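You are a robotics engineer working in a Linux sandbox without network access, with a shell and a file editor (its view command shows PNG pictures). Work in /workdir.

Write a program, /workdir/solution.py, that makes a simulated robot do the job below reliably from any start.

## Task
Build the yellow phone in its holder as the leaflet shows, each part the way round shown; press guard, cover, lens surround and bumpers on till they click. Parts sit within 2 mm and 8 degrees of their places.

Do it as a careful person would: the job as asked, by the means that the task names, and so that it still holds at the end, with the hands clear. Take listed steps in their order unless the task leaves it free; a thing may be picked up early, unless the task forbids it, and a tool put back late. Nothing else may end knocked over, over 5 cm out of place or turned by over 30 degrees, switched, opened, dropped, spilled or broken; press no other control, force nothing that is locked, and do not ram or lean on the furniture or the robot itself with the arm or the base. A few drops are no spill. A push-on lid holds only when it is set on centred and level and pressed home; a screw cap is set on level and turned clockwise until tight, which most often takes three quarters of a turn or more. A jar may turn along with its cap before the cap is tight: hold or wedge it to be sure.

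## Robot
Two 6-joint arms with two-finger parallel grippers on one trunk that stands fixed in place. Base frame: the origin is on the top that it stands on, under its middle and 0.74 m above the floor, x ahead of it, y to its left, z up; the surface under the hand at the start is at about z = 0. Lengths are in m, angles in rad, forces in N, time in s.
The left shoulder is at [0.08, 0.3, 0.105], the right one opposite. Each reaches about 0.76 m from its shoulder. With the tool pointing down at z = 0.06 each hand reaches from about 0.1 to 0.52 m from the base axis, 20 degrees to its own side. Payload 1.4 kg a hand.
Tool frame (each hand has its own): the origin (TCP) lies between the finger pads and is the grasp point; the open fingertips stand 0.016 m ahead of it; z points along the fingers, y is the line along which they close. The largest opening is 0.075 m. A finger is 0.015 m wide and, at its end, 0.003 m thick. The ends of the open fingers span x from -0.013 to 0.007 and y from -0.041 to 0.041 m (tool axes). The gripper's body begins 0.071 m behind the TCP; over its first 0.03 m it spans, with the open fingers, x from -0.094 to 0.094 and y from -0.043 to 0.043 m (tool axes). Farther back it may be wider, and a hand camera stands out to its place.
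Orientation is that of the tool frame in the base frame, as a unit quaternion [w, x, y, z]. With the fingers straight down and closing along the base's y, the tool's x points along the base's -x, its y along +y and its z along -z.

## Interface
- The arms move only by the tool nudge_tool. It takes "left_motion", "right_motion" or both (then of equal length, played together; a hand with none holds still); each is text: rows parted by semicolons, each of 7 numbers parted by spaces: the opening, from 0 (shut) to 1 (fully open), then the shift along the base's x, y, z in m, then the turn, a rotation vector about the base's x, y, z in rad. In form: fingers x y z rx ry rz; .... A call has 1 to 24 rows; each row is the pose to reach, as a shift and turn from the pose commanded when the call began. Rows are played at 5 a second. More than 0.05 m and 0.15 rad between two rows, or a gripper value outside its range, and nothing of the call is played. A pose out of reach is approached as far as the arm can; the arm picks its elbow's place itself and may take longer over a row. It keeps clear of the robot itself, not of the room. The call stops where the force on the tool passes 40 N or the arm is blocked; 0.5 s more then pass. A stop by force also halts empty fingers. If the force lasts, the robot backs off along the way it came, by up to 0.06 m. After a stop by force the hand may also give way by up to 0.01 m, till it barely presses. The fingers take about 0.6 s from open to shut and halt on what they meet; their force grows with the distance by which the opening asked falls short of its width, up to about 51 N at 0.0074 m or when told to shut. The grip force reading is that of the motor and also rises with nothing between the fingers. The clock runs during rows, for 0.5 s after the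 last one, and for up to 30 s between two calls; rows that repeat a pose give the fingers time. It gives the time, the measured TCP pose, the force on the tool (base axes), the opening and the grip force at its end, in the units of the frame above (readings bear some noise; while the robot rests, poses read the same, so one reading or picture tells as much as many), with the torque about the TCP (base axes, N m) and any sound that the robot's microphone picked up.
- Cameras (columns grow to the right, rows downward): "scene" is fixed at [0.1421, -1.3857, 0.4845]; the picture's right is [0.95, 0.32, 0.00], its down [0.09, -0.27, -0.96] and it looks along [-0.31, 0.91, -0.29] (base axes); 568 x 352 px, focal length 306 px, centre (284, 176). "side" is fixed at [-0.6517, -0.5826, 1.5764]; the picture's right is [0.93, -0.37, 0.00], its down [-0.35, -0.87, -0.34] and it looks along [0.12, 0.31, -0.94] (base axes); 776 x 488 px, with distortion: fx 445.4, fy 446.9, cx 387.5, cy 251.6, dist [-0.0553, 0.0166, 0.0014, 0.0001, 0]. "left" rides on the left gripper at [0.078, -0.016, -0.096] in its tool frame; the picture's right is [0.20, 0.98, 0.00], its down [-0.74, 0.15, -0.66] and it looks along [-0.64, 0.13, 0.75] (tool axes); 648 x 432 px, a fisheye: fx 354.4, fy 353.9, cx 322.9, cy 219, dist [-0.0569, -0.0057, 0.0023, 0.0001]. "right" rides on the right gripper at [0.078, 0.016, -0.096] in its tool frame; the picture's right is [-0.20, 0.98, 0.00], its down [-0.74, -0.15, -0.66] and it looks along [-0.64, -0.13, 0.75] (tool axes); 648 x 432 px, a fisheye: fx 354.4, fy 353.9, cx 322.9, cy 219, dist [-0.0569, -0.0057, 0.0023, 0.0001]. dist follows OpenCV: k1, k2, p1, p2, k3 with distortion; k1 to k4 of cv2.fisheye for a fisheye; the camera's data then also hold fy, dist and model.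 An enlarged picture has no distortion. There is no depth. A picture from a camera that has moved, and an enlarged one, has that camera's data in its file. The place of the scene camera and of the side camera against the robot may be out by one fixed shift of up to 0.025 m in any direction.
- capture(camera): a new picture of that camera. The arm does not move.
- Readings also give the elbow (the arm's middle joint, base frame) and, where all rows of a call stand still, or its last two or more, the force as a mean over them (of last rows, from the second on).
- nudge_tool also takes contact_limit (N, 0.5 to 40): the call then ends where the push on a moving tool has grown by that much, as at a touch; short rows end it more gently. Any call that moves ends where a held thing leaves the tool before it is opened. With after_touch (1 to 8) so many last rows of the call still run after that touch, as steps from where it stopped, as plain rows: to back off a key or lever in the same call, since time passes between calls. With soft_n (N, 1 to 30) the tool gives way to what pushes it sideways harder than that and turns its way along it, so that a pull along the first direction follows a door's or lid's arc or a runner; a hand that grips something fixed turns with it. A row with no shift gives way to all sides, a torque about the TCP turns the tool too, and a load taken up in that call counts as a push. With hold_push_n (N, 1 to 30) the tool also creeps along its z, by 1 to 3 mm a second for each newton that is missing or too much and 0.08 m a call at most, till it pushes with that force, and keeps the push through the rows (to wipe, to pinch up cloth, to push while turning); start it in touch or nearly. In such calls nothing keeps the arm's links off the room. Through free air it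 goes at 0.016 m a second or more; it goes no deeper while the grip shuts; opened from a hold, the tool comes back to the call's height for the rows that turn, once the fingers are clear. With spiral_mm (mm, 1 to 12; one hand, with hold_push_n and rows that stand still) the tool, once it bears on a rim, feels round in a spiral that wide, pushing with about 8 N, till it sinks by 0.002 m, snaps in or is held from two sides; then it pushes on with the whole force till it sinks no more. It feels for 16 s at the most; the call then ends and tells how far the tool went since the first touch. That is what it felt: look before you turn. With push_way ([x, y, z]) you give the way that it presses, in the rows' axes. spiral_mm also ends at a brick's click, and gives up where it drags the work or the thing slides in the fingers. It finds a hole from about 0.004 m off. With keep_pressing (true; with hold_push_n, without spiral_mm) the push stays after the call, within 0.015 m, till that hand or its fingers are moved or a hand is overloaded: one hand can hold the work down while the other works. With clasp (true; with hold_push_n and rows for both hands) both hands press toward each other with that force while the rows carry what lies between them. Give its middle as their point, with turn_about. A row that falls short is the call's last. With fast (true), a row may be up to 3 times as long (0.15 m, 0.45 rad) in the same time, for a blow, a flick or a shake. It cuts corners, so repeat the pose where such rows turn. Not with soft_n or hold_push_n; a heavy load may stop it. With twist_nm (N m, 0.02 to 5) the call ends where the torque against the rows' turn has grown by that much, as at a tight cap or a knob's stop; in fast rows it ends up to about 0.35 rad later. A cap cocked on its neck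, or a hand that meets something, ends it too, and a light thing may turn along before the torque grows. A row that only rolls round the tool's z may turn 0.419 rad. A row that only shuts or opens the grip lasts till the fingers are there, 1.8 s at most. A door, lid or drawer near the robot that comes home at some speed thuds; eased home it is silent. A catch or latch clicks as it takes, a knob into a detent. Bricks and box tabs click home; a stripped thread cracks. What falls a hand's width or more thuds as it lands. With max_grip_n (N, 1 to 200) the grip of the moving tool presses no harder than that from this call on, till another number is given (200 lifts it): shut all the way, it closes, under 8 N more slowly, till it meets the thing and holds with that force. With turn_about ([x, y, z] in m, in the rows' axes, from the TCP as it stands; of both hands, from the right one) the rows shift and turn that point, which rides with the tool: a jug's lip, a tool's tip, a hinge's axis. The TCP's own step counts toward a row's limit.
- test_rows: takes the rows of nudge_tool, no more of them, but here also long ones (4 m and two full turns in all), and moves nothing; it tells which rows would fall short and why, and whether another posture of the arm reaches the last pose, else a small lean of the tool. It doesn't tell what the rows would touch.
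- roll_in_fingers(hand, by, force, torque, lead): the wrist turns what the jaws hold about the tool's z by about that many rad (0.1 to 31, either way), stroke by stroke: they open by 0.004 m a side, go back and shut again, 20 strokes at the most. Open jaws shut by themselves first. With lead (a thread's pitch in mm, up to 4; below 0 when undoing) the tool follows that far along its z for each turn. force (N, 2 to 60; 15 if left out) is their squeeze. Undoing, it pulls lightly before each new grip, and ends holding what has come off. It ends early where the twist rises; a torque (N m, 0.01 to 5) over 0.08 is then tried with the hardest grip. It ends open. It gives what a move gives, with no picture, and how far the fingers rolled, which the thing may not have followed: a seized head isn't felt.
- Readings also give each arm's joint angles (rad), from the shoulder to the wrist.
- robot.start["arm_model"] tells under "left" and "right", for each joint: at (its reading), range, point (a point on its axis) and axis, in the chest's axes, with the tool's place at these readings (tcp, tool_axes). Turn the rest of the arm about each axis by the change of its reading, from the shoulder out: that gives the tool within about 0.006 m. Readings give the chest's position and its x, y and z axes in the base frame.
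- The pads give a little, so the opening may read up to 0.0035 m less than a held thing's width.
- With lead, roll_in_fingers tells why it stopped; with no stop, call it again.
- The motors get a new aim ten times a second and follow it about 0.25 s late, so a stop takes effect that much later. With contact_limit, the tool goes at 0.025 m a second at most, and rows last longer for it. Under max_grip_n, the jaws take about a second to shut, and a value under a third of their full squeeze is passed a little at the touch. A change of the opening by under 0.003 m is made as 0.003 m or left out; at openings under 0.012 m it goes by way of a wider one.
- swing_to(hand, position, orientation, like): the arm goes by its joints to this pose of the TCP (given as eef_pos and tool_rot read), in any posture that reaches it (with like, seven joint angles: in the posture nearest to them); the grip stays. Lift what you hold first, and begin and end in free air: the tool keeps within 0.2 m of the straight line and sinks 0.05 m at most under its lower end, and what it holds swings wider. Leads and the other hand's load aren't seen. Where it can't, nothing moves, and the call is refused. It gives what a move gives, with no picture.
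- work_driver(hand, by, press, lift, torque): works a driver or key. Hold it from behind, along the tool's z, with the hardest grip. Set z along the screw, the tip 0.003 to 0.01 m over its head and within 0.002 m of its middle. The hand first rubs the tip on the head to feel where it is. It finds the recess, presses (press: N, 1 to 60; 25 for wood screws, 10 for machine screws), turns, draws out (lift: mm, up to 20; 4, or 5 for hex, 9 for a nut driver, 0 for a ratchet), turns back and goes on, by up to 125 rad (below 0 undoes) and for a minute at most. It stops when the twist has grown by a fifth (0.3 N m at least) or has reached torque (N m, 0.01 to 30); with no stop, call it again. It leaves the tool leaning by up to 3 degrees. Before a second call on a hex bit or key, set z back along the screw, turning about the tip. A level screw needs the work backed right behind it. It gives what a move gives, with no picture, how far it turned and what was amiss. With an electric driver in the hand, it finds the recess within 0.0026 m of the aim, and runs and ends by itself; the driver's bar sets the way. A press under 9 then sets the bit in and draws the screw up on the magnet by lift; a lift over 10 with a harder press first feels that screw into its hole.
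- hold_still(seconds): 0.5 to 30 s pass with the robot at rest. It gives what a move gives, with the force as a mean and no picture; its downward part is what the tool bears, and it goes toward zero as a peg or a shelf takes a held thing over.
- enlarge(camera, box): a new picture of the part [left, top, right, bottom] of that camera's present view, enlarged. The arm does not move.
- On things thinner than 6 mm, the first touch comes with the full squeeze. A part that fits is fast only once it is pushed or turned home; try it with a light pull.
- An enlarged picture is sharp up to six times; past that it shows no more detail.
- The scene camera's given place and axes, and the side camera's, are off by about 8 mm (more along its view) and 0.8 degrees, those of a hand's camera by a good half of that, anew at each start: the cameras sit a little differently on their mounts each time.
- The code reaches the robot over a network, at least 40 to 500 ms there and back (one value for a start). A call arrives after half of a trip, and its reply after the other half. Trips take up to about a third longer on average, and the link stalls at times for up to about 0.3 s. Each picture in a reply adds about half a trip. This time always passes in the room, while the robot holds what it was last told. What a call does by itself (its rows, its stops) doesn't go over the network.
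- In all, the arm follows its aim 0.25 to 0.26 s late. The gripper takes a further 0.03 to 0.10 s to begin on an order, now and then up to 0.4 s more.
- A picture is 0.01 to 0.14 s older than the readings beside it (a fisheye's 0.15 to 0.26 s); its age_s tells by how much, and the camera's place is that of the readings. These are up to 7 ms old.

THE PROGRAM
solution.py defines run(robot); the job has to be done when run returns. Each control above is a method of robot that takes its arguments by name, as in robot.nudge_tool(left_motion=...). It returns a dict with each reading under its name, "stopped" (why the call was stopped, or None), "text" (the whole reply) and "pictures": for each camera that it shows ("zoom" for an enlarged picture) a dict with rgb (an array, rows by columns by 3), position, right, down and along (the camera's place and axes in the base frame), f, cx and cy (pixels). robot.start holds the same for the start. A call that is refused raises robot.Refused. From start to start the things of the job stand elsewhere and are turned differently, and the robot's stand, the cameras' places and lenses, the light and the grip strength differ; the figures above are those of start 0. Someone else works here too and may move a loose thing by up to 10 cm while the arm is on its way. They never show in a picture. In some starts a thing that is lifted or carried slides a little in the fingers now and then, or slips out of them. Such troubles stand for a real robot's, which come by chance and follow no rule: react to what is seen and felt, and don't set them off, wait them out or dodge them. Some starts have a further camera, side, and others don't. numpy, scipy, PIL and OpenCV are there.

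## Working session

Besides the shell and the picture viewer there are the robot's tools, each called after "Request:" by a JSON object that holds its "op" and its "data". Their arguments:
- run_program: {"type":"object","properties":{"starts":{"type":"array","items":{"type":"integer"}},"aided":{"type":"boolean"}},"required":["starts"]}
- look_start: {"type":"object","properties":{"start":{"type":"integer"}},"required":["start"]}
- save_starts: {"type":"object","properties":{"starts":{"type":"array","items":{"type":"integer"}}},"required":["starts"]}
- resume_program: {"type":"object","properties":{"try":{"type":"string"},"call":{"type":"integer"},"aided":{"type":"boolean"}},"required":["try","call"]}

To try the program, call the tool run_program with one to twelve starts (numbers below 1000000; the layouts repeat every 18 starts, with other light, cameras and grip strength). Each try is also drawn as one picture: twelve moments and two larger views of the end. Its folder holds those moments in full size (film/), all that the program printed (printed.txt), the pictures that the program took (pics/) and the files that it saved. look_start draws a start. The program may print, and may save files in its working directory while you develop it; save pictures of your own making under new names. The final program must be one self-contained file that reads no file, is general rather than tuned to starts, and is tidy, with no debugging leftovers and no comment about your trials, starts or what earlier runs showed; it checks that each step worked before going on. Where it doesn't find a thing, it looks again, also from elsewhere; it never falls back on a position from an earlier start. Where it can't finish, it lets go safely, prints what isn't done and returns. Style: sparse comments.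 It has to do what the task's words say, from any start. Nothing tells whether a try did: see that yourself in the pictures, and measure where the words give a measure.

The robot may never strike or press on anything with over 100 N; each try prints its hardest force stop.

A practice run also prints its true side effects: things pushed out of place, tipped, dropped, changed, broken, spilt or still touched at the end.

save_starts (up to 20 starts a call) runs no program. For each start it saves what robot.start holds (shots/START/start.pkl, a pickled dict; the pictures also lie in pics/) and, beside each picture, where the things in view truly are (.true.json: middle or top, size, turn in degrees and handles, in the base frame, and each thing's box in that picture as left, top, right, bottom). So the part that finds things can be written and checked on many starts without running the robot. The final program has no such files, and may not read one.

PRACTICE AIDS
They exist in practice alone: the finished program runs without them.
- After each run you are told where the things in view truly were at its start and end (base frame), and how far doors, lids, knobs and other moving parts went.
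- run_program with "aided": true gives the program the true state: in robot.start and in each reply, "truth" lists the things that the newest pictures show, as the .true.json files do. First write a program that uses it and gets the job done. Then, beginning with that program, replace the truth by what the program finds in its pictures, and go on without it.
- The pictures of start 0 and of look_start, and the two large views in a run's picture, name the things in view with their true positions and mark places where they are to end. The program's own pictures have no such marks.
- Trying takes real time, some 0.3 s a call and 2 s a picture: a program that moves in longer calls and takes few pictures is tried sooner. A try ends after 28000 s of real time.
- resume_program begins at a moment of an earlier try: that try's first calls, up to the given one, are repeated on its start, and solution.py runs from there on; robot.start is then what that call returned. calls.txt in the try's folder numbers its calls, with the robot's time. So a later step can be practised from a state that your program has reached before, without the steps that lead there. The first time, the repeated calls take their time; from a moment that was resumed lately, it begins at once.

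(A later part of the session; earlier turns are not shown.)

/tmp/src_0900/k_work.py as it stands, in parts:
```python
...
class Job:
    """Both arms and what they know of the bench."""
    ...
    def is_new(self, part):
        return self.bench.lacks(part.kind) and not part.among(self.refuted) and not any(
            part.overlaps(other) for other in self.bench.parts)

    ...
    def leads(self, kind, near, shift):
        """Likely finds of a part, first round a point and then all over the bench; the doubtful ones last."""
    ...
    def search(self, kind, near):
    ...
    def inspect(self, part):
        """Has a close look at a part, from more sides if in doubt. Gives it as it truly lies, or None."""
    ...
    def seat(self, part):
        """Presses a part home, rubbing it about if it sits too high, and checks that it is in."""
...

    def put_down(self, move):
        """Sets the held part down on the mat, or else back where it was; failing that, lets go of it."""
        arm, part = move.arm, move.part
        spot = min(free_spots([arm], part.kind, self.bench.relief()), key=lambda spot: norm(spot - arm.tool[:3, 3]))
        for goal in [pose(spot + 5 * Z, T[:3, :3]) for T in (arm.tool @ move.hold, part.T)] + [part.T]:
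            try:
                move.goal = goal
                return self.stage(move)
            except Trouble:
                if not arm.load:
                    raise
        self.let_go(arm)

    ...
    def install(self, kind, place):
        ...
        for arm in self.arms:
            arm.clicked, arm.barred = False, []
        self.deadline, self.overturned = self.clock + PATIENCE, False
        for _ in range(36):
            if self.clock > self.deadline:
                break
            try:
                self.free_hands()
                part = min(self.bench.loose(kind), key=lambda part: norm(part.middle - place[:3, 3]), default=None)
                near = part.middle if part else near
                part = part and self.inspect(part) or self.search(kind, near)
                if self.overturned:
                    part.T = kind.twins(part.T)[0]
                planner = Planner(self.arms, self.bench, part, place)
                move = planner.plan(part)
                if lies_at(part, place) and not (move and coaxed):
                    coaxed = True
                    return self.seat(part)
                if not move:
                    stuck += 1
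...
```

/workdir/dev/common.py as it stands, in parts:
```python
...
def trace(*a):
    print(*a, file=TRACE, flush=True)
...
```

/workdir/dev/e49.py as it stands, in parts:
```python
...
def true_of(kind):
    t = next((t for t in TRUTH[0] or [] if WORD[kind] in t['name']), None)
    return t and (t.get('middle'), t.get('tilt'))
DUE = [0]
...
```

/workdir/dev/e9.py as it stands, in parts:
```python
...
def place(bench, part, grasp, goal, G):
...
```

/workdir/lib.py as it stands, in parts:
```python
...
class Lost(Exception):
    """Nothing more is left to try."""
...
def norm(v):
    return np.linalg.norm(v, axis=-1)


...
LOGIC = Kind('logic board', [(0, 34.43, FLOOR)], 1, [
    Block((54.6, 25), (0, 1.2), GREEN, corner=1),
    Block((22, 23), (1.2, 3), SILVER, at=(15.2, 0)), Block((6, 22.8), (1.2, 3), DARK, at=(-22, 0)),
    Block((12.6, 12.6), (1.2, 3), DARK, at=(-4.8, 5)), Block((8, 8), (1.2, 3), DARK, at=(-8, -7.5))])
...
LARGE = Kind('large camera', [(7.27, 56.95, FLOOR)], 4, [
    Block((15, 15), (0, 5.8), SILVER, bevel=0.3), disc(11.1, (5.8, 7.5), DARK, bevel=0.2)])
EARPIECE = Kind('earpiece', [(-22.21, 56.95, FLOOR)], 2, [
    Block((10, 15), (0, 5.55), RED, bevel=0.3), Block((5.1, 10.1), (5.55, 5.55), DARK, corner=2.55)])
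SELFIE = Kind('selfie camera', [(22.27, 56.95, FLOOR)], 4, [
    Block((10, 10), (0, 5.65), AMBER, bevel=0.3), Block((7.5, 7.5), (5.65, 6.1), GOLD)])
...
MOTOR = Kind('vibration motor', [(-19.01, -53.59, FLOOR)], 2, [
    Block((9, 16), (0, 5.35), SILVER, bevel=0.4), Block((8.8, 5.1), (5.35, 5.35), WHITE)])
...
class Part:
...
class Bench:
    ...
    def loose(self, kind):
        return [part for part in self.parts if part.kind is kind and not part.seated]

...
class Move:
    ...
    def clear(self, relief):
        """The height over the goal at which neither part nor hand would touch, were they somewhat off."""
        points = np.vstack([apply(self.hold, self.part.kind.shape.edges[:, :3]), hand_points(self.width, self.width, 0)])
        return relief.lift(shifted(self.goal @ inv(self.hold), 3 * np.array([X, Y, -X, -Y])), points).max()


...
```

```bash
cd /workdir; cat dev/e49.py; echo ------; cat dev/e46.py; echo -----; cat dev/s245.py; echo; for s in 300 302 305 310 311 307 309; do echo "== $s"; grep -n -B3 -A3 '!!! slipped' runs/049_start$s/trace.txt | tail -7 | cut -c1-170; done
```

```text
import zlib
class Spy:
    def __init__(s, r): s._r, s.start, s.Refused = r, r.start, r.Refused
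    def __getattr__(s, n):
        def call(**k):
            r = getattr(s._r, n)(**k)
            if r.get('truth'): TRUTH[0] = r['truth']
            return r
        return call
WORD = {EARPIECE: 'earpiece', SELFIE: 'selfie', MOTOR: 'motor', LOGIC: 'logic', BLUE: 'blue camera', LARGE: 'large'}
def true_of(kind):
    t = next((t for t in TRUTH[0] or [] if WORD[kind] in t['name']), None)
    return t and (t.get('middle'), t.get('tilt'))
DUE = [0]
_insert = Job.insert
def _drop_insert(self, move):
    if not DUE[0]:
        return _insert(self, move)
    DUE[0] -= 1
    arm, kind = move.arm, move.part.kind
    p = turn(Z * RNG.uniform(0, 6.28)) @ X * RNG.uniform(3, 6.5)
    high = max(kind.mouth, move.clear(self.bench.relief())) + 3.5 + RNG.uniform(0, 5)
    T = shifted(move.goal @ inv(move.hold), p + high * Z)
    self.go(arm, T); self.look(arm, move.goal[:3, 3] + 5 * Z, 45, True); arm.settle(T, 1)
    trace('DROP', kind.name, p, '%.0f' % high)
    part = move.part; part.T = arm.tool @ move.hold; arm.load = None
    arm.fingers(min(move.width + 6, OPEN), max_grip_n=200); arm.fingers(arm.grip)
    raise Slipped(part)
Job.insert = _drop_insert
_plan = Planner.plan
_pinch = Planner.pinch
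def _traced_pinch(self, part):
    move = _pinch(self, part)
    trace('PINCH', describe(part), true_of(part.kind), move and 'c%.1f w%.1f' % (move.cost, move.width))
    return move
Planner.pinch = _traced_pinch
def _run(robot):
    global RNG, PATIENCE
    PATIENCE = 1100
    RNG = np.random.default_rng(zlib.crc32(repr(robot.start['left_joint angles']).encode() + robot.start['pictures']['left']['rgb'].tobytes()))
    job = Job(Spy(robot)); job.survey()
    for kind, n in ((LOGIC, 0), (LARGE, 0), (EARPIECE, 2), (SELFIE, 2), (MOTOR, 2)):
        for k in range(max(n, 1)):
            pass
        DUE[0] = n
        try:
            job.install(kind, kind.places[0]); trace('DONE', kind.name, true_of(kind), 'left', DUE[0])
        except Lost as e:
            trace('LOST', e, true_of(kind)); print('LOST', e)
        DUE[0] = 0
    job.free_hands(); [park(a) for a in job.arms]
------


def thaw(x):
    if isinstance(x, dict): return {k: thaw(v) for k, v in x.items()}
    if isinstance(x, tuple): return np.array(x[1])
    return x
class Spy:
    def __init__(s, r):
        s._r, s.start, s.Refused = r, thaw(START0), r.Refused
        for p in s.start['pictures'].values(): p['rgb'] = np.zeros(SHAPE0, np.uint8)
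    def __getattr__(s, n):
        def call(**k):
            r = getattr(s._r, n)(**k)
            if r.get('truth'):
                TRUTH[0] = r['truth']
                t = next((t for t in r['truth'] if 'selfie' in t['name']), None)
                if t and repr(t.get('middle')) + repr(t.get('tilt')) != LAST[0]:
                    LAST[0] = repr(t.get('middle')) + repr(t.get('tilt'))
                    trace('TRUE', {k: v for k, v in t.items() if k not in ('box', 'name', 'size')})
            return r
        return call
LAST = [None]
def resumed(robot):
    spy = Spy(robot); job = Job(spy)
    for arm in job.arms:
        r = spy.hold_still(seconds=0.5)
        p = np.array(r[arm.side + '_eef_pos']) + (0, 0, 0.03)
        arm.note(r); T = shifted(arm.read, 30 * Z)
        r = spy.swing_to(hand=arm.side, position=[float(v) for v in p], orientation=[float(v) for v in r[arm.side + '_tool_rot']])
        arm.note(r); arm.aim = T
    for arm, other in zip(job.arms, job.arms[::-1]):
        park(other); settle_in(arm)
    job.bench.add_robot(*(arm.shoulder for arm in job.arms))
    for kind in (LOGIC, BLUE, LARGE, EARPIECE):
        part = Part(kind, kind.places[0].copy()); part.seated = True; job.bench.parts.append(part)
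    job.bench.parts.append(Part(SELFIE, shifted(SELFIE.places[0], 2 * Z)))
    return job
def _run(robot):
    global PATIENCE
    PATIENCE = 700
    job = resumed(robot)
    try:
        job.install(SELFIE, SELFIE.places[0]); print('DONE')
    except Lost as e:
        trace('LOST', e); print('LOST', e)
    job.free_hands(); [park(a) for a in job.arms]
-----


START0 = {'stopped': None, 'text': 'clock: 0.0\nleft_eef_pos: [0.396, 0.2971, 0.1154]\nleft_tool_rot: [-0.014, 0.0, 1.0, -0.002]\nleft_ft_force: [0.5, -0.3, 0.0]\nleft_torque: [0.01, 0.0, 0.01]\nleft_opening: 0.075\nleft_grasp_force: 0.0\nleft_joint angles: [0.005, 0.45, 0.0, 1.312, 1.407, 1.567, 0.005]\nleft_elbow: [0.195, 0.2989, 0.343]\nright_eef_pos: [0.3958, -0.2967, 0.1228]\nright_tool_rot: [-0.019, 0.0, 1.0, 0.002]\nright_ft_force: [0.7, 0.0, 0.5]\nright_torque: [-0.03, 0.0, -0.01]\nright_opening: 0.075\nright_grasp_force: 0.1\nright_joint angles: [0.007, 0.461, 0.0, 1.271, 1.447, 1.566, 0.007]\nright_elbow: [0.1971, -0.2991, 0.3421]\nchest position: [-0.0, 0.0001, 0.1051]\nchest axes: [[1.0, 0.0, 0.0], [0.0, 1.0, 0.0], [0.0, 0.0, 1.0]]', 'clock': 0.0, 'left_eef_pos': [0.396, 0.2971, 0.1154], 'left_tool_rot': [-0.014, 0.0, 1.0, -0.002], 'left_ft_force': [0.5, -0.3, 0.0], 'left_torque': [0.01, 0.0, 0.01], 'left_opening': 0.075, 'left_grasp_force': 0.0, 'left_joint angles': [0.005, 0.45, 0.0, 1.312, 1.407, 1.567, 0.005], 'left_elbow': [0.195, 0.2989, 0.343], 'right_eef_pos': [0.3958, -0.2967, 0.1228], 'right_tool_rot': [-0.019, 0.0, 1.0, 0.002], 'right_ft_force': [0.7, 0.0, 0.5], 'right_torque': [-0.03, 0.0, -0.01], 'right_opening': 0.075, 'right_grasp_force': 0.1, 'right_joint angles': [0.007, 0.461, 0.0, 1.271, 1.447, 1.566, 0.007], 'right_elbow': [0.1971, -0.2991, 0.3421], 'chest position': [-0.0, 0.0001,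 0.1051], 'chest axes': [[1.0, 0.0, 0.0], [0.0, 1.0, 0.0], [0.0, 0.0, 1.0]], 'pictures': {'scene': {'position': ('A', [-1.3959, -1.062, 0.7855]), 'right': ('A', [0.8312, -0.556, 0.0]), 'down': ('A', [-0.3069, -0.4589, -0.8338]), 'along': ('A', [0.4636, 0.693, -0.5521]), 'f': 376.6, 'cx': 284.0, 'cy': 176.0, 'age_s': 0.041}, 'right': {'position': ('A', [0.3205, -0.2807, 0.2229]), 'right': ('A', [0.2038, 0.979, -0.0036]), 'down': ('A', [0.7623, -0.1565, 0.628]), 'along': ('A', [0.6142, -0.1307, -0.7782]), 'f': 354.4, 'cx': 322.9, 'cy': 219.0, 'fy': 353.9, 'dist': ('A', [-0.0569, -0.0057, 0.0023, 0.0001]), 'model': 'fisheye', 'age_s': 0.164}, 'left': {'position': ('A', [0.3201, 0.2804, 0.2142]), 'right': ('A', [-0.2015, 0.9795, 0.0015]), 'down': ('A', [0.7566, 0.1547, 0.6352]), 'along': ('A', [0.6221, 0.1291, -0.7723]), 'f': 354.4, 'cx': 322.9, 'cy': 219.0, 'fy': 353.9, 'dist': ('A', [-0.0569, -0.0057, 0.0023, 0.0001]), 'model': 'fisheye', 'age_s': 0.23}, 'side': {'position': ('A', [-1.0114, 1.0907, 1.0065]), 'right': ('A', [-0.9333, -0.359, 0.0]), 'down': ('A', [-0.1963, 0.5103, -0.8373]), 'along': ('A', [0.3006, -0.7815, -0.5467]), 'f': 453.4, 'cx': 387.5, 'cy': 251.6, 'fy': 454.9, 'dist': ('A', [-0.0553, 0.0166, 0.0014, 0.0001, 0.0]), 'model': 'radial', 'age_s': 0.036}}, 'arm_model': {'left': {'at': [0.00593, 0.45012, 0.0, 1.31336, 1.40604, 1.56643, 0.00524], 'range': [[-2.58309, 3.01942], [-1.53589, 2.05949], [0.0, 0.0], [0.03491, 3.05433], [-1.53589, 1.53589], [0.03491, 3.10669], [-2.05949, 2.05949]], 'point': [[0.06, 0.3, -0.0409], [0.08, 0.2999, 0.0], [0.08, 0.2999, 0.0], [0.1949, 0.2992, 0.2377], [0.4468, 0.2977, 0.2497], [0.4842, 0.2975, 0.1746], [0.4438, 0.2976, 0.1405]], 'axis': [[0.0, 0.0, -1.0], [0.0059, 1.0, 0.0], [0.0, 0.0, 0.0], [0.0059, 1.0, 0.0], [0.0059,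 1.0, 0.0], [0.9996, -0.0059, -0.0279], [0.0279, 0.0041, 0.9996]], 'slides': [False, False, False, False, False, False, False], 'tcp': [0.3961, 0.2971, 0.0107], 'tool_axes': [[-0.9996, 0.0006, 0.0279], [0.0005, 1.0, -0.0041], [-0.0279, -0.0041, -0.9996]]}, 'right': {'at': [0.00628, 0.46077, 0.0, 1.27112, 1.44723, 1.56626, 0.00681], 'range': [[-2.58309, 3.01942], [-1.53589, 2.05949], [0.0, 0.0], [0.03491, 3.05433], [-1.53589, 1.53589], [0.03491, 3.10669], [-2.05949, 2.05949]], 'point': [[0.06, -0.3, -0.0409], [0.08, -0.2998, 0.0], [0.08, -0.2998, 0.0], [0.1974, -0.2991, 0.2365], [0.4488, -0.2975, 0.2564], [0.4855, -0.2973, 0.181], [0.4447, -0.2974, 0.1472]], 'axis': [[0.0, 0.0, 1.0], [-0.0064, 1.0, 0.0], [0.0, 0.0, 0.0], [-0.0064, 1.0, 0.0], [-0.0064, 1.0, 0.0], [-0.9993, -0.0064, 0.0375], [-0.0376, 0.0043, -0.9993]], 'slides': [False, False, False, False, False, False, False], 'tcp': [0.3958, -0.2968, 0.0179], 'tool_axes': [[-0.9993, 0.0004, 0.0376], [0.0006, 1.0, 0.0042], [-0.0376, 0.0043, -0.9993]]}}}
SHAPE0 = (432, 648, 3)

== 300
1605-DROP vibration motor [0.47 5.64 0.  ] 11
1606-.2261 l 2 {'max_grip_n': 200} [-18.8 -48.4  24.3] off [0.3 0.8 1.4] [-0.1 -0.1 -0.2] F [-0.1 -0.6  1.1] op 14.8  
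1607-.2262 l 2  [-18.8 -48.4  24.3] off [0.3 0.8 1.4] [-0.1 -0.1 -0.2] F [ 0.3 -1.6  0.1] op 14.8  
1608:!!! slipped
1609-.2263 l 2 {'max_grip_n': 200} [-18.8 -48.3  24.3] off [0.3 0.6 1.4] [-0.1 -0.1 -0.2] F [-0.5  0.4 -0.4] op 18.9  
1610-.2264 l 3  [-18.9 -48.   41.4] off [ 0.1 -0.3  0.6] [-0. -0. -0.] F [-2.9  4.6 -2. ] op 18.9  
1611-.2266 l 7  [-26.  -40.4  72.3] off [ 0.1 -0.3  1.6] [-0.2 -0.3 -0.1] F [ 2.1 -4.2  1.3] op 75.1  
== 302
1257-DROP vibration motor [-3.74 -0.2   0.  ] 11
1258-.1618 r 2 {'max_grip_n': 200} [-22.6 -54.5  25.5] off [-0.2  0.2  0.1] [0.  0.1 0. ] F [-1.8  0.8 -0.7] op 15.1  
1259-.1619 r 2  [-22.6 -54.5  25.5] off [-0.2  0.2  0.1] [0.  0.1 0. ] F [-0.5  0.9 -0.5] op 15.1  
1260:!!! slipped
1261-.1620 r 2 {'max_grip_n': 200} [-22.6 -54.5  25.5] off [-0.2  0.2  0.1] [0.  0.1 0. ] F [ 1.1 -0.2  0.2] op 19.0  
1262-.1621 r 3  [-22.7 -55.4  39.2] off [0.1 0.9 2.7] [ 0.3 -0.3  0.1] F [-0.8 -0.6 -1.9] op 19.0  
1263-.1623 r 7  [-22.6 -53.4  75.2] off [-0.  -0.5 -0.3] [-0.2  0.1 -0.4] F [1.8 0.8 0.9] op 74.9  
== 305
592-DROP vibration motor [3.61 2.22 0.  ] 14
593-.734 l 2 {'max_grip_n': 200} [-15.3 -51.3  29.9] off [-0.1  0.4 -0.9] [-0.   0.  -0.1] F [-0.2 -0.5  0.2] op 14.9  
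594-.735 l 2  [-15.3 -51.3  29.9] off [-0.1  0.4 -0.9] [-0.   0.  -0.1] F [-0.4  0.7  0.3] op 14.9  
595:!!! slipped
596-.736 l 2 {'max_grip_n': 200} [-15.3 -51.3  29.9] off [-0.1  0.4 -0.9] [-0.   0.  -0.1] F [ 0.3 -0.7 -0.7] op 18.9  
597-.737 l 3  [-15.7 -49.9  39.2] off [ 0.4 -1.5  2.7] [-0.4 -0.4 -0.1] F [ 2.4 -2.2 -0.3] op 18.9  
598-.739 l 8  [-15.  -52.1  76.6] off [-0.4  0.4 -1.6] [0.2 0.4 0.3] F [0.6 0.  0.7] op 75.0  
== 310
1109-DROP vibration motor [-3.05 -0.99  0.  ] 15
1110-.1617 r 2 {'max_grip_n': 200} [-22.6 -55.2  29.9] off [ 0.6  0.1 -0.3] [-0.1 -0.1 -0.1] F [-0.6  0.  -0.4] op 15.3  
1111-.1618 r 2  [-22.6 -55.2  29.9] off [ 0.6  0.1 -0.3] [-0.1 -0.1 -0.1] F [-0.4 -0.5 -0.3] op 15.3  
1112:!!! slipped
1113-.1619 r 2 {'max_grip_n': 200} [-22.6 -55.2  29.9] off [ 0.6  0.1 -0.3] [-0.1 -0.1 -0.1] F [0.4 0.4 0.3] op 19.3  
1114-.1620 r 3  [-23.5 -56.1  40.2] off [0.9 0.9 1.8] [ 0.  -0.1  0.1] F [0.2 0.8 0.6] op 19.3  
1115-.1622 r 6  [-24.  -54.2  75.1] off [ 1.5 -0.5 -0.2] [-0.   0.1 -0.3] F [-2.4 -3.2 -1.9] op 75.0  
== 311
1262-DROP vibration motor [4.06 0.42 0.  ] 13
1263-.1747 r 2 {'max_grip_n': 200} [-14.9 -51.5  28.8] off [-0.1  0.4  0.1] [ 0.2  0.2 -0.1] F [ 0.  -0.9  0.4] op 15.1  
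1264-.1748 r 2  [-14.8 -51.4  28.8] off [-0.2  0.3  0.1] [ 0.2  0.2 -0.1] F [-2.2 -1.7 -0.4] op 15.1  
1265:!!! slipped
1266-.1749 r 2 {'max_grip_n': 200} [-14.9 -51.2  28.9] off [-0.1  0.1  0.1] [ 0.3  0.1 -0.1] F [-0.1 -0.7 -2.2] op 19.1  
1267-.1750 r 3  [-14.3 -52.8  39. ] off [-0.6  1.6  3.1] [ 0.3 -0.3  0.2] F [1.5 1.6 0.1] op 19.1  
1268-.1751 r 1  [-14.  -52.9  41.3] off [-0.3  0.1  0.7] [ 0.  -0.  -0.1] F [-0.9 -0.2 -0.7] op 19.1  
== 307
1298-DROP vibration motor [2.81 5.05 0.  ] 15
1299-.2175 l 2 {'max_grip_n': 200} [-16.5 -49.1  31.2] off [ 0.3  0.2 -1. ] [-0.   0.1  0.1] F [-0.9 -0.1 -0.1] op 15.1  
1300-.2176 l 2  [-16.5 -49.1  31.2] off [ 0.3  0.2 -1. ] [-0.   0.1  0.1] F [-0.6  1.  -0.9] op 15.1  
1301:!!! slipped
1302-.2178 l 2 {'max_grip_n': 200} [-16.5 -49.1  31.2] off [ 0.3  0.2 -1. ] [-0.   0.1  0.1] F [-0.3  0.4  0.7] op 18.9  
1303-.2179 l 2  [-17.8 -47.6  39. ] off [ 1.2 -1.4  3. ] [-0.5 -0.3 -0. ] F [ 0.5  0.5 -0.5] op 18.9  
1304-.2180 l 1  [-18.6 -47.4  41.2] off [ 0.8 -0.2  0.7] [-0.1 -0.1  0.1] F [-0.2  0.8 -1.1] op 18.9  
== 309
1222-DROP vibration motor [-1.24 -3.73  0.  ] 14
1223-.1771 r 2 {'max_grip_n': 200} [-20.2 -56.6  28.4] off [-0.  -0.3  0.8] [-0.1 -0.  -0.1] F [-0.1 -0.5  0.2] op 15.2  
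1224-.1772 r 2  [-20.2 -56.6  28.4] off [-0.  -0.3  0.8] [-0.1 -0.  -0.1] F [ 0.8 -0.5 -0.2] op 15.2  
1225:!!! slipped
1226-.1773 r 2 {'max_grip_n': 200} [-20.3 -56.6  28.8] off [ 0.1 -0.3  0.4] [0.  0.  0.1] F [ 0.2  0.  -0.3] op 19.0  
1227-.1774 r 3  [-20.6 -56.8  38.8] off [0.2 0.1 3.2] [ 0.2 -0.3  0. ] F [ 0.6 -0.3 -0.7] op 19.0  
1228-.1775 r 1  [-21.  -57.6  39.8] off [0.4 0.8 2.2] [ 0.1 -0.2  0. ] F [ 0.7  0.4 -0.4] op 19.0  
```

```bash
cd /workdir; python3 - <<'E'
p='src/k_work.py'; s=open(p).read()
old='''                part = min(self.bench.loose(kind), key=lambda part: norm(part.middle - place[:3, 3]), default=None)
                near = part.middle if part else near
                part = part and self.inspect(part) or self.search(kind, near)
'''
new='''                last = min(self.bench.loose(kind), key=lambda part: norm(part.middle - place[:3, 3]), default=None)
                near = last.middle if last else near
                part = last and self.inspect(last)
                if last and not (part or coaxed or kind.clicks) and norm((near - place[:3, 3])[:2]) < 8:
                    coaxed = True
                    self.rub_down(Part(kind, place))
                    continue
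                part = part or self.search(kind, near)
'''
assert s.count(old)==1; s=s.replace(old,new)
old='''    def put_down(self, move):
'''
new='''    def rub_down(self, part):
        """A part that lies askew in its place is hard to make out; rubbed down, it can be looked for again."""
        trace('===== rub down')  #DBG
        self.refuted.clear()
        self.bench.parts.append(part)
        self.seat(part)
        part.seated = False

    def put_down(self, move):
'''
assert s.count(old)==1; s=s.replace(old,new)
open(p,'w').write(s)
s=open('dev/e49.py').read()
s=s.replace("((LOGIC, 0), (LARGE, 0), (EARPIECE, 2), (SELFIE, 2), (MOTOR, 2))","((MOTOR, 2),)").replace("PATIENCE = 1100","PATIENCE = 330")
s=s.replace("def _run(robot):","""_search = Job.search
def _short_search(self, kind, near):
    if norm(near[:2]) < 120 and DUE[0] < 2:
        trace('SEARCH', true_of(kind))
        for lead in islice(self.leads(kind, near, 0 * X), 2):
            if self.is_new(lead) and (part := self.inspect(lead)):
                return part
        raise Lost('short search')
    return _search(self, kind, near)
Job.search = _short_search
_rub = Job.rub_down
def _traced_rub(self, part):
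    trace('RUB before', true_of(part.kind))
    try: _rub(self, part)
    finally: trace('RUB after', true_of(part.kind))
Job.rub_down = _traced_rub
def _run(robot):""")
open('dev/e50.py','w').write(s)
E
./build.sh dev/common.py dev/e50.py; grep -h -E '^ *left vibr' runs/049_start30[1468]/trace.txt runs/044*/trace.txt 2>/dev/null | head; for s in 300 301 302 303 304 305 306 307 308 309 310 311; do echo -n "$s: "; grep -E '===== shove|DONE|LOST' runs/049_start$s/trace.txt | sed -E 's/===== shove drag.*/d/; s/===== shove.*/s/; s/DONE ([a-z]+).*/[\1 ok]/; s/LOST the ([a-z]+).*/[\1 LOST]/' | tr '\n' ' '; echo; done
```

```text
2534 solution.py
  left vibration motor [-18.9 -54.2  16.1] t2 y0 w9 sh-0.10 su0.53 [ 0.26 -0.66  0.12] [-0.45 -2.18  0.31]
  left vibration motor [-19.1 -53.6  15.9] t1 y-179 w-70 sh-0.30 su0.30 [-0.12 -0.   -0.09] [0.82 0.51 0.81]
  left vibration motor [-19.  -53.7  15.6] t2 y1 w6 sh-0.25 su0.65 [ 0.04  0.02 -0.41] [ 2.14 -1.12  1.1 ]
  left vibration motor [-19.5 -53.   15.9] t1 y0 w-36 sh-0.19 su0.42 [-0.45  0.57 -0.08] [ 0.44 -0.64  0.38]
  left vibration motor [-19.5 -53.1  15.9] t1 y0 w-38 sh-0.20 su0.46 [-0.41  0.45 -0.11] [ 0.07 -0.58  0.14]
  left vibration motor [-18.9 -53.8  15.9] t2 y-0 w26 sh-0.07 su0.56 [ 0.08 -0.25 -0.11] [-1.53  0.64 -0.36]
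  left vibration motor [-19.  -53.8  15.9] t2 y2 w18 sh-0.16 su0.60 [ 0.01 -0.13 -0.1 ] [1.51 0.15 1.98]
  left vibration motor [-19.  -53.5  16.1] t4 y-179 w94 sh-0.09 su0.92 [-0.16  0.13  0.17] [-0.04  3.52  0.85]
  left vibration motor [-19.2 -53.7  15.8] t1 y-180 w119 sh-0.11 su0.76 [-0.19 -0.09 -0.13] [0.15 0.77 0.12]
  left vibration motor [-18.8 -53.6  15.8] t2 y179 w53 sh-0.17 su0.78 [ 0.32  0.01 -0.16] [ 0.53 -2.24 -0.84]
300: [logic ok] [large ok] [earpiece ok] d d d d d d d d d d d d d d d d [selfie LOST] [vibration LOST] 
301: [logic ok] [large ok] [earpiece ok] s [selfie ok] [vibration ok] 
302: [logic ok] [large ok] [earpiece ok] [selfie ok] [vibration LOST] 
303: [logic ok] [large ok] [earpiece ok] [selfie ok] [vibration LOST] 
304: [logic ok] [large ok] d d d d d d d d d d d d d d d d d d d d [earpiece LOST] [selfie ok] [vibration ok] 
305: [logic ok] [large ok] [earpiece ok] [selfie ok] [vibration LOST] 
306: [logic ok] [large ok] d d d d d d d d d d d d [earpiece LOST] [selfie LOST] [vibration LOST] 
307: [logic ok] [large ok] [earpiece ok] [selfie ok] [vibration LOST] 
308: [logic ok] [large ok] [earpiece ok] [selfie ok] [vibration ok] 
309: [logic ok] [large ok] d d d d d d d d d d d d d d d d [earpiece LOST] [selfie ok] [vibration LOST] 
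310: [logic ok] [large ok] [earpiece ok] [selfie ok] [vibration LOST] 
311: [logic ok] [large ok] d d d d d d d d d d d d d d d d d d d d d d d d d [earpiece LOST] [selfie ok] [vibration LOST] 
```

```bash
cd /workdir; grep -n -E 'FLOOR.*=|PARTITION.*=' src/*.py | head; sed -n 1,50p src/g_parts.py; grep -h -A14 -E '^ *left vibr' runs/049_start30[148]/trace.txt runs/044*/trace.txt 2>/dev/null | grep -E 'pressed' | head -20
```

```text
src/d_rig.py:3:MAT_TOP, FLOOR, PARTITION, LEDGE, RIM = 9.0, 13.3, 17.2, 21.7, 23.5
src/g_parts.py:15:    def __init__(self, name, places, symmetry, blocks, mouth=PARTITION - FLOOR, push=0, walls=None):
src/g_parts.py:64:GUARD = Kind('guard', [(0, 34.43, PARTITION)], 2, [Block((55, 28.1), (0, 3.5), WHITE, corner=1.6)] + [
src/h_bench.py:85:        self.fixed.paint(BAY.hull(), PARTITION, cut=True)
src/h_bench.py:87:            self.fixed.paint(apply(kind.places[0], kind.hull * 0.95), FLOOR, cut=True)


DARK, SLATE, SILVER, TABLE, PALE, WHITE, RED, ORANGE, AMBER, GOLD, GREEN, NAVY = range(1, 13)
COVER_TOP = LEDGE + 3
STUDS = [(23.6 * i, 60 * j) for j in (1, -1) for i in (1, -1)]


class Kind:
    """A kind of part. Its own axes are those it has in the phone, from the middle of its underside.

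    The mouth is the height over its place at which it meets what takes it. One that clicks is
    pressed with up to so many newtons.
    """

    def __init__(self, name, places, symmetry, blocks, mouth=PARTITION - FLOOR, push=0, walls=None):
        self.name, self.symmetry, self.mouth, self.push, self.clicks = name, symmetry, mouth, push, push > 0
        self.places = [pose(p) for p in places]
        self.body = blocks[0]
        self.size = np.r_[2 * self.body.half, max(b.z[1] for b in blocks)]
        self.radius = norm(self.body.half)
        self.middle = Z * self.size[2] / 2
        self.chunky = self.size[2] > 0.3 * self.size[:2].min()
        self.step = np.clip(self.radius / 16, 0.6, 1.5)
        self.shape = Shape(blocks, self.step, np.clip(self.radius / 7, 1.1, 2.6), walls)
        self.sparse = Shape(blocks, 9, self.radius / 4.5, walls).faces
        self.colours = sorted({b.colour for b in blocks if b.colour})
        self.hull = np.vstack([b.hull() for b in blocks])

    def alike(self, T):
        """The poses in which the part looks as it does at T."""
        n = self.symmetry or 12
        return T @ pose(R=turn(Z * np.arange(n)[:, None] * 2 * np.pi / n))

    def twins(self, T):
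        """Other poses in which the part has much the same outline as at T."""
        axes = (X, Y, Z) if self.symmetry == 1 else (X,)
        pivots = [self.middle] + [self.body.z[1] / 2 * Z] * (not self.chunky)
        return [T @ pose(pivot, turn(np.pi * axis)) @ pose(-pivot) for pivot in pivots for axis in axes]


def disc(diameter, z, colour, **more):
    return Block((diameter, diameter), z, colour, corner=diameter / 2, **more)


LOGIC = Kind('logic board', [(0, 34.43, FLOOR)], 1, [
    Block((54.6, 25), (0, 1.2), GREEN, corner=1),
    Block((22, 23), (1.2, 3), SILVER, at=(15.2, 0)), Block((6, 22.8), (1.2, 3), DARK, at=(-22, 0)),
    Block((12.6, 12.6), (1.2, 3), DARK, at=(-4.8, 5)), Block((8, 8), (1.2, 3), DARK, at=(-8, -7.5))])
BLUE = Kind('blue camera', [(-8.75, 56.95, FLOOR)], 4, [
    Block((12, 12), (0, 6.05), NAVY, bevel=0.3), disc(8.4, (6.05, 7.8), DARK, bevel=0.2)])
  pressed 0 high -0.25 -0.24 [0.19 0.17]
  pressed 0 high 0.07 0.07 [1.62 0.12]
  pressed 0 high 3.74 3.76 [1.11 1.56]
  pressed 4 high 3.78 3.78 [ 1.44 -0.61]
  pressed 6 high 3.95 3.95 [2.15 0.37]
  pressed 0 high -0.11 -0.11 [0.7  0.96]
  pressed 0 high -0.11 -0.11 [ 0.52 -0.95]
  pressed 0 high -0.32 -0.32 [0.43 1.04]
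  pressed 0 high -0.18 -0.18 [1.48 0.52]
  pressed 0 high -0.23 -0.23 [0.19 0.99]
  pressed 0 high -0.32 -0.32 [ 0.22 -0.89]
  pressed 0 high -0.18 -0.18 [0.29 0.31]
  pressed 0 high -0.04 -0.04 [-0.35  1.32]
  pressed 0 high -0.14 -0.13 [0.07 0.  ]
  pressed 0 high -0.10 -0.10 [0.69 0.85]
  pressed 0 high -0.18 -0.18 [ 0.65 -0.65]
  pressed 0 high -0.15 -0.15 [0.74 0.29]
  pressed 0 high 0.04 0.04 [-0.46 -1.04]
```

```bash
cd /workdir; python3 - <<'E'
p='src/k_work.py'; s=open(p).read()
old='''                    coaxed = True
                    self.rub_down(Part(kind, place))
                    continue
'''
new='''                    # Askew in its place it is hard to make out, but a finger will tell whether it is there.
                    part, coaxed = Part(kind, place), True
                    self.bench.parts.append(part)
                    trace('===== feel')  #DBG
                    return self.seat(part)
'''
assert s.count(old)==1; s=s.replace(old,new)
a=s.index('    def rub_down'); b=s.index('    def put_down')
s=s[:a]+s[b:]
open(p,'w').write(s)
s=open('dev/e50.py').read()
a=s.index('_rub = Job.rub_down'); b=s.index('def _run(robot):')
s=s[:a]+s[b:]
open('dev/e50.py','w').write(s)
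E
./build.sh dev/common.py dev/e50.py; for f in runs/0[34]*/trace.txt; do n=$(grep -c '===== shove' $f); [ $n -ge 4 ] && echo "$f $n $(grep -E 'Gave up|LOST' $(dirname $f)/printed.txt | head -1 | cut -c1-80)"; done
```

```text
2522 solution.py
runs/033_start109/trace.txt 6 Gave up: the bumper is not in its place. Not built in: bumper, bumper
runs/038_start163/trace.txt 4 LOST the port board is not in its place
runs/038_start164/trace.txt 18 LOST the port board is not in its place
runs/038_start167/trace.txt 20 LOST the port board is not in its place
runs/038_start169/trace.txt 5 LOST the lens surround is not in its place
runs/039_start204/trace.txt 17 Gave up: the port board is not in its place. Not built in: port board, loudspeak
runs/049_start300/trace.txt 16 LOST the selfie camera is not in its place
runs/049_start304/trace.txt 20 LOST the earpiece is not in its place
runs/049_start306/trace.txt 12 LOST the earpiece is not in its place
runs/049_start309/trace.txt 16 LOST the earpiece is not in its place
runs/049_start311/trace.txt 25 LOST the earpiece is not in its place
```

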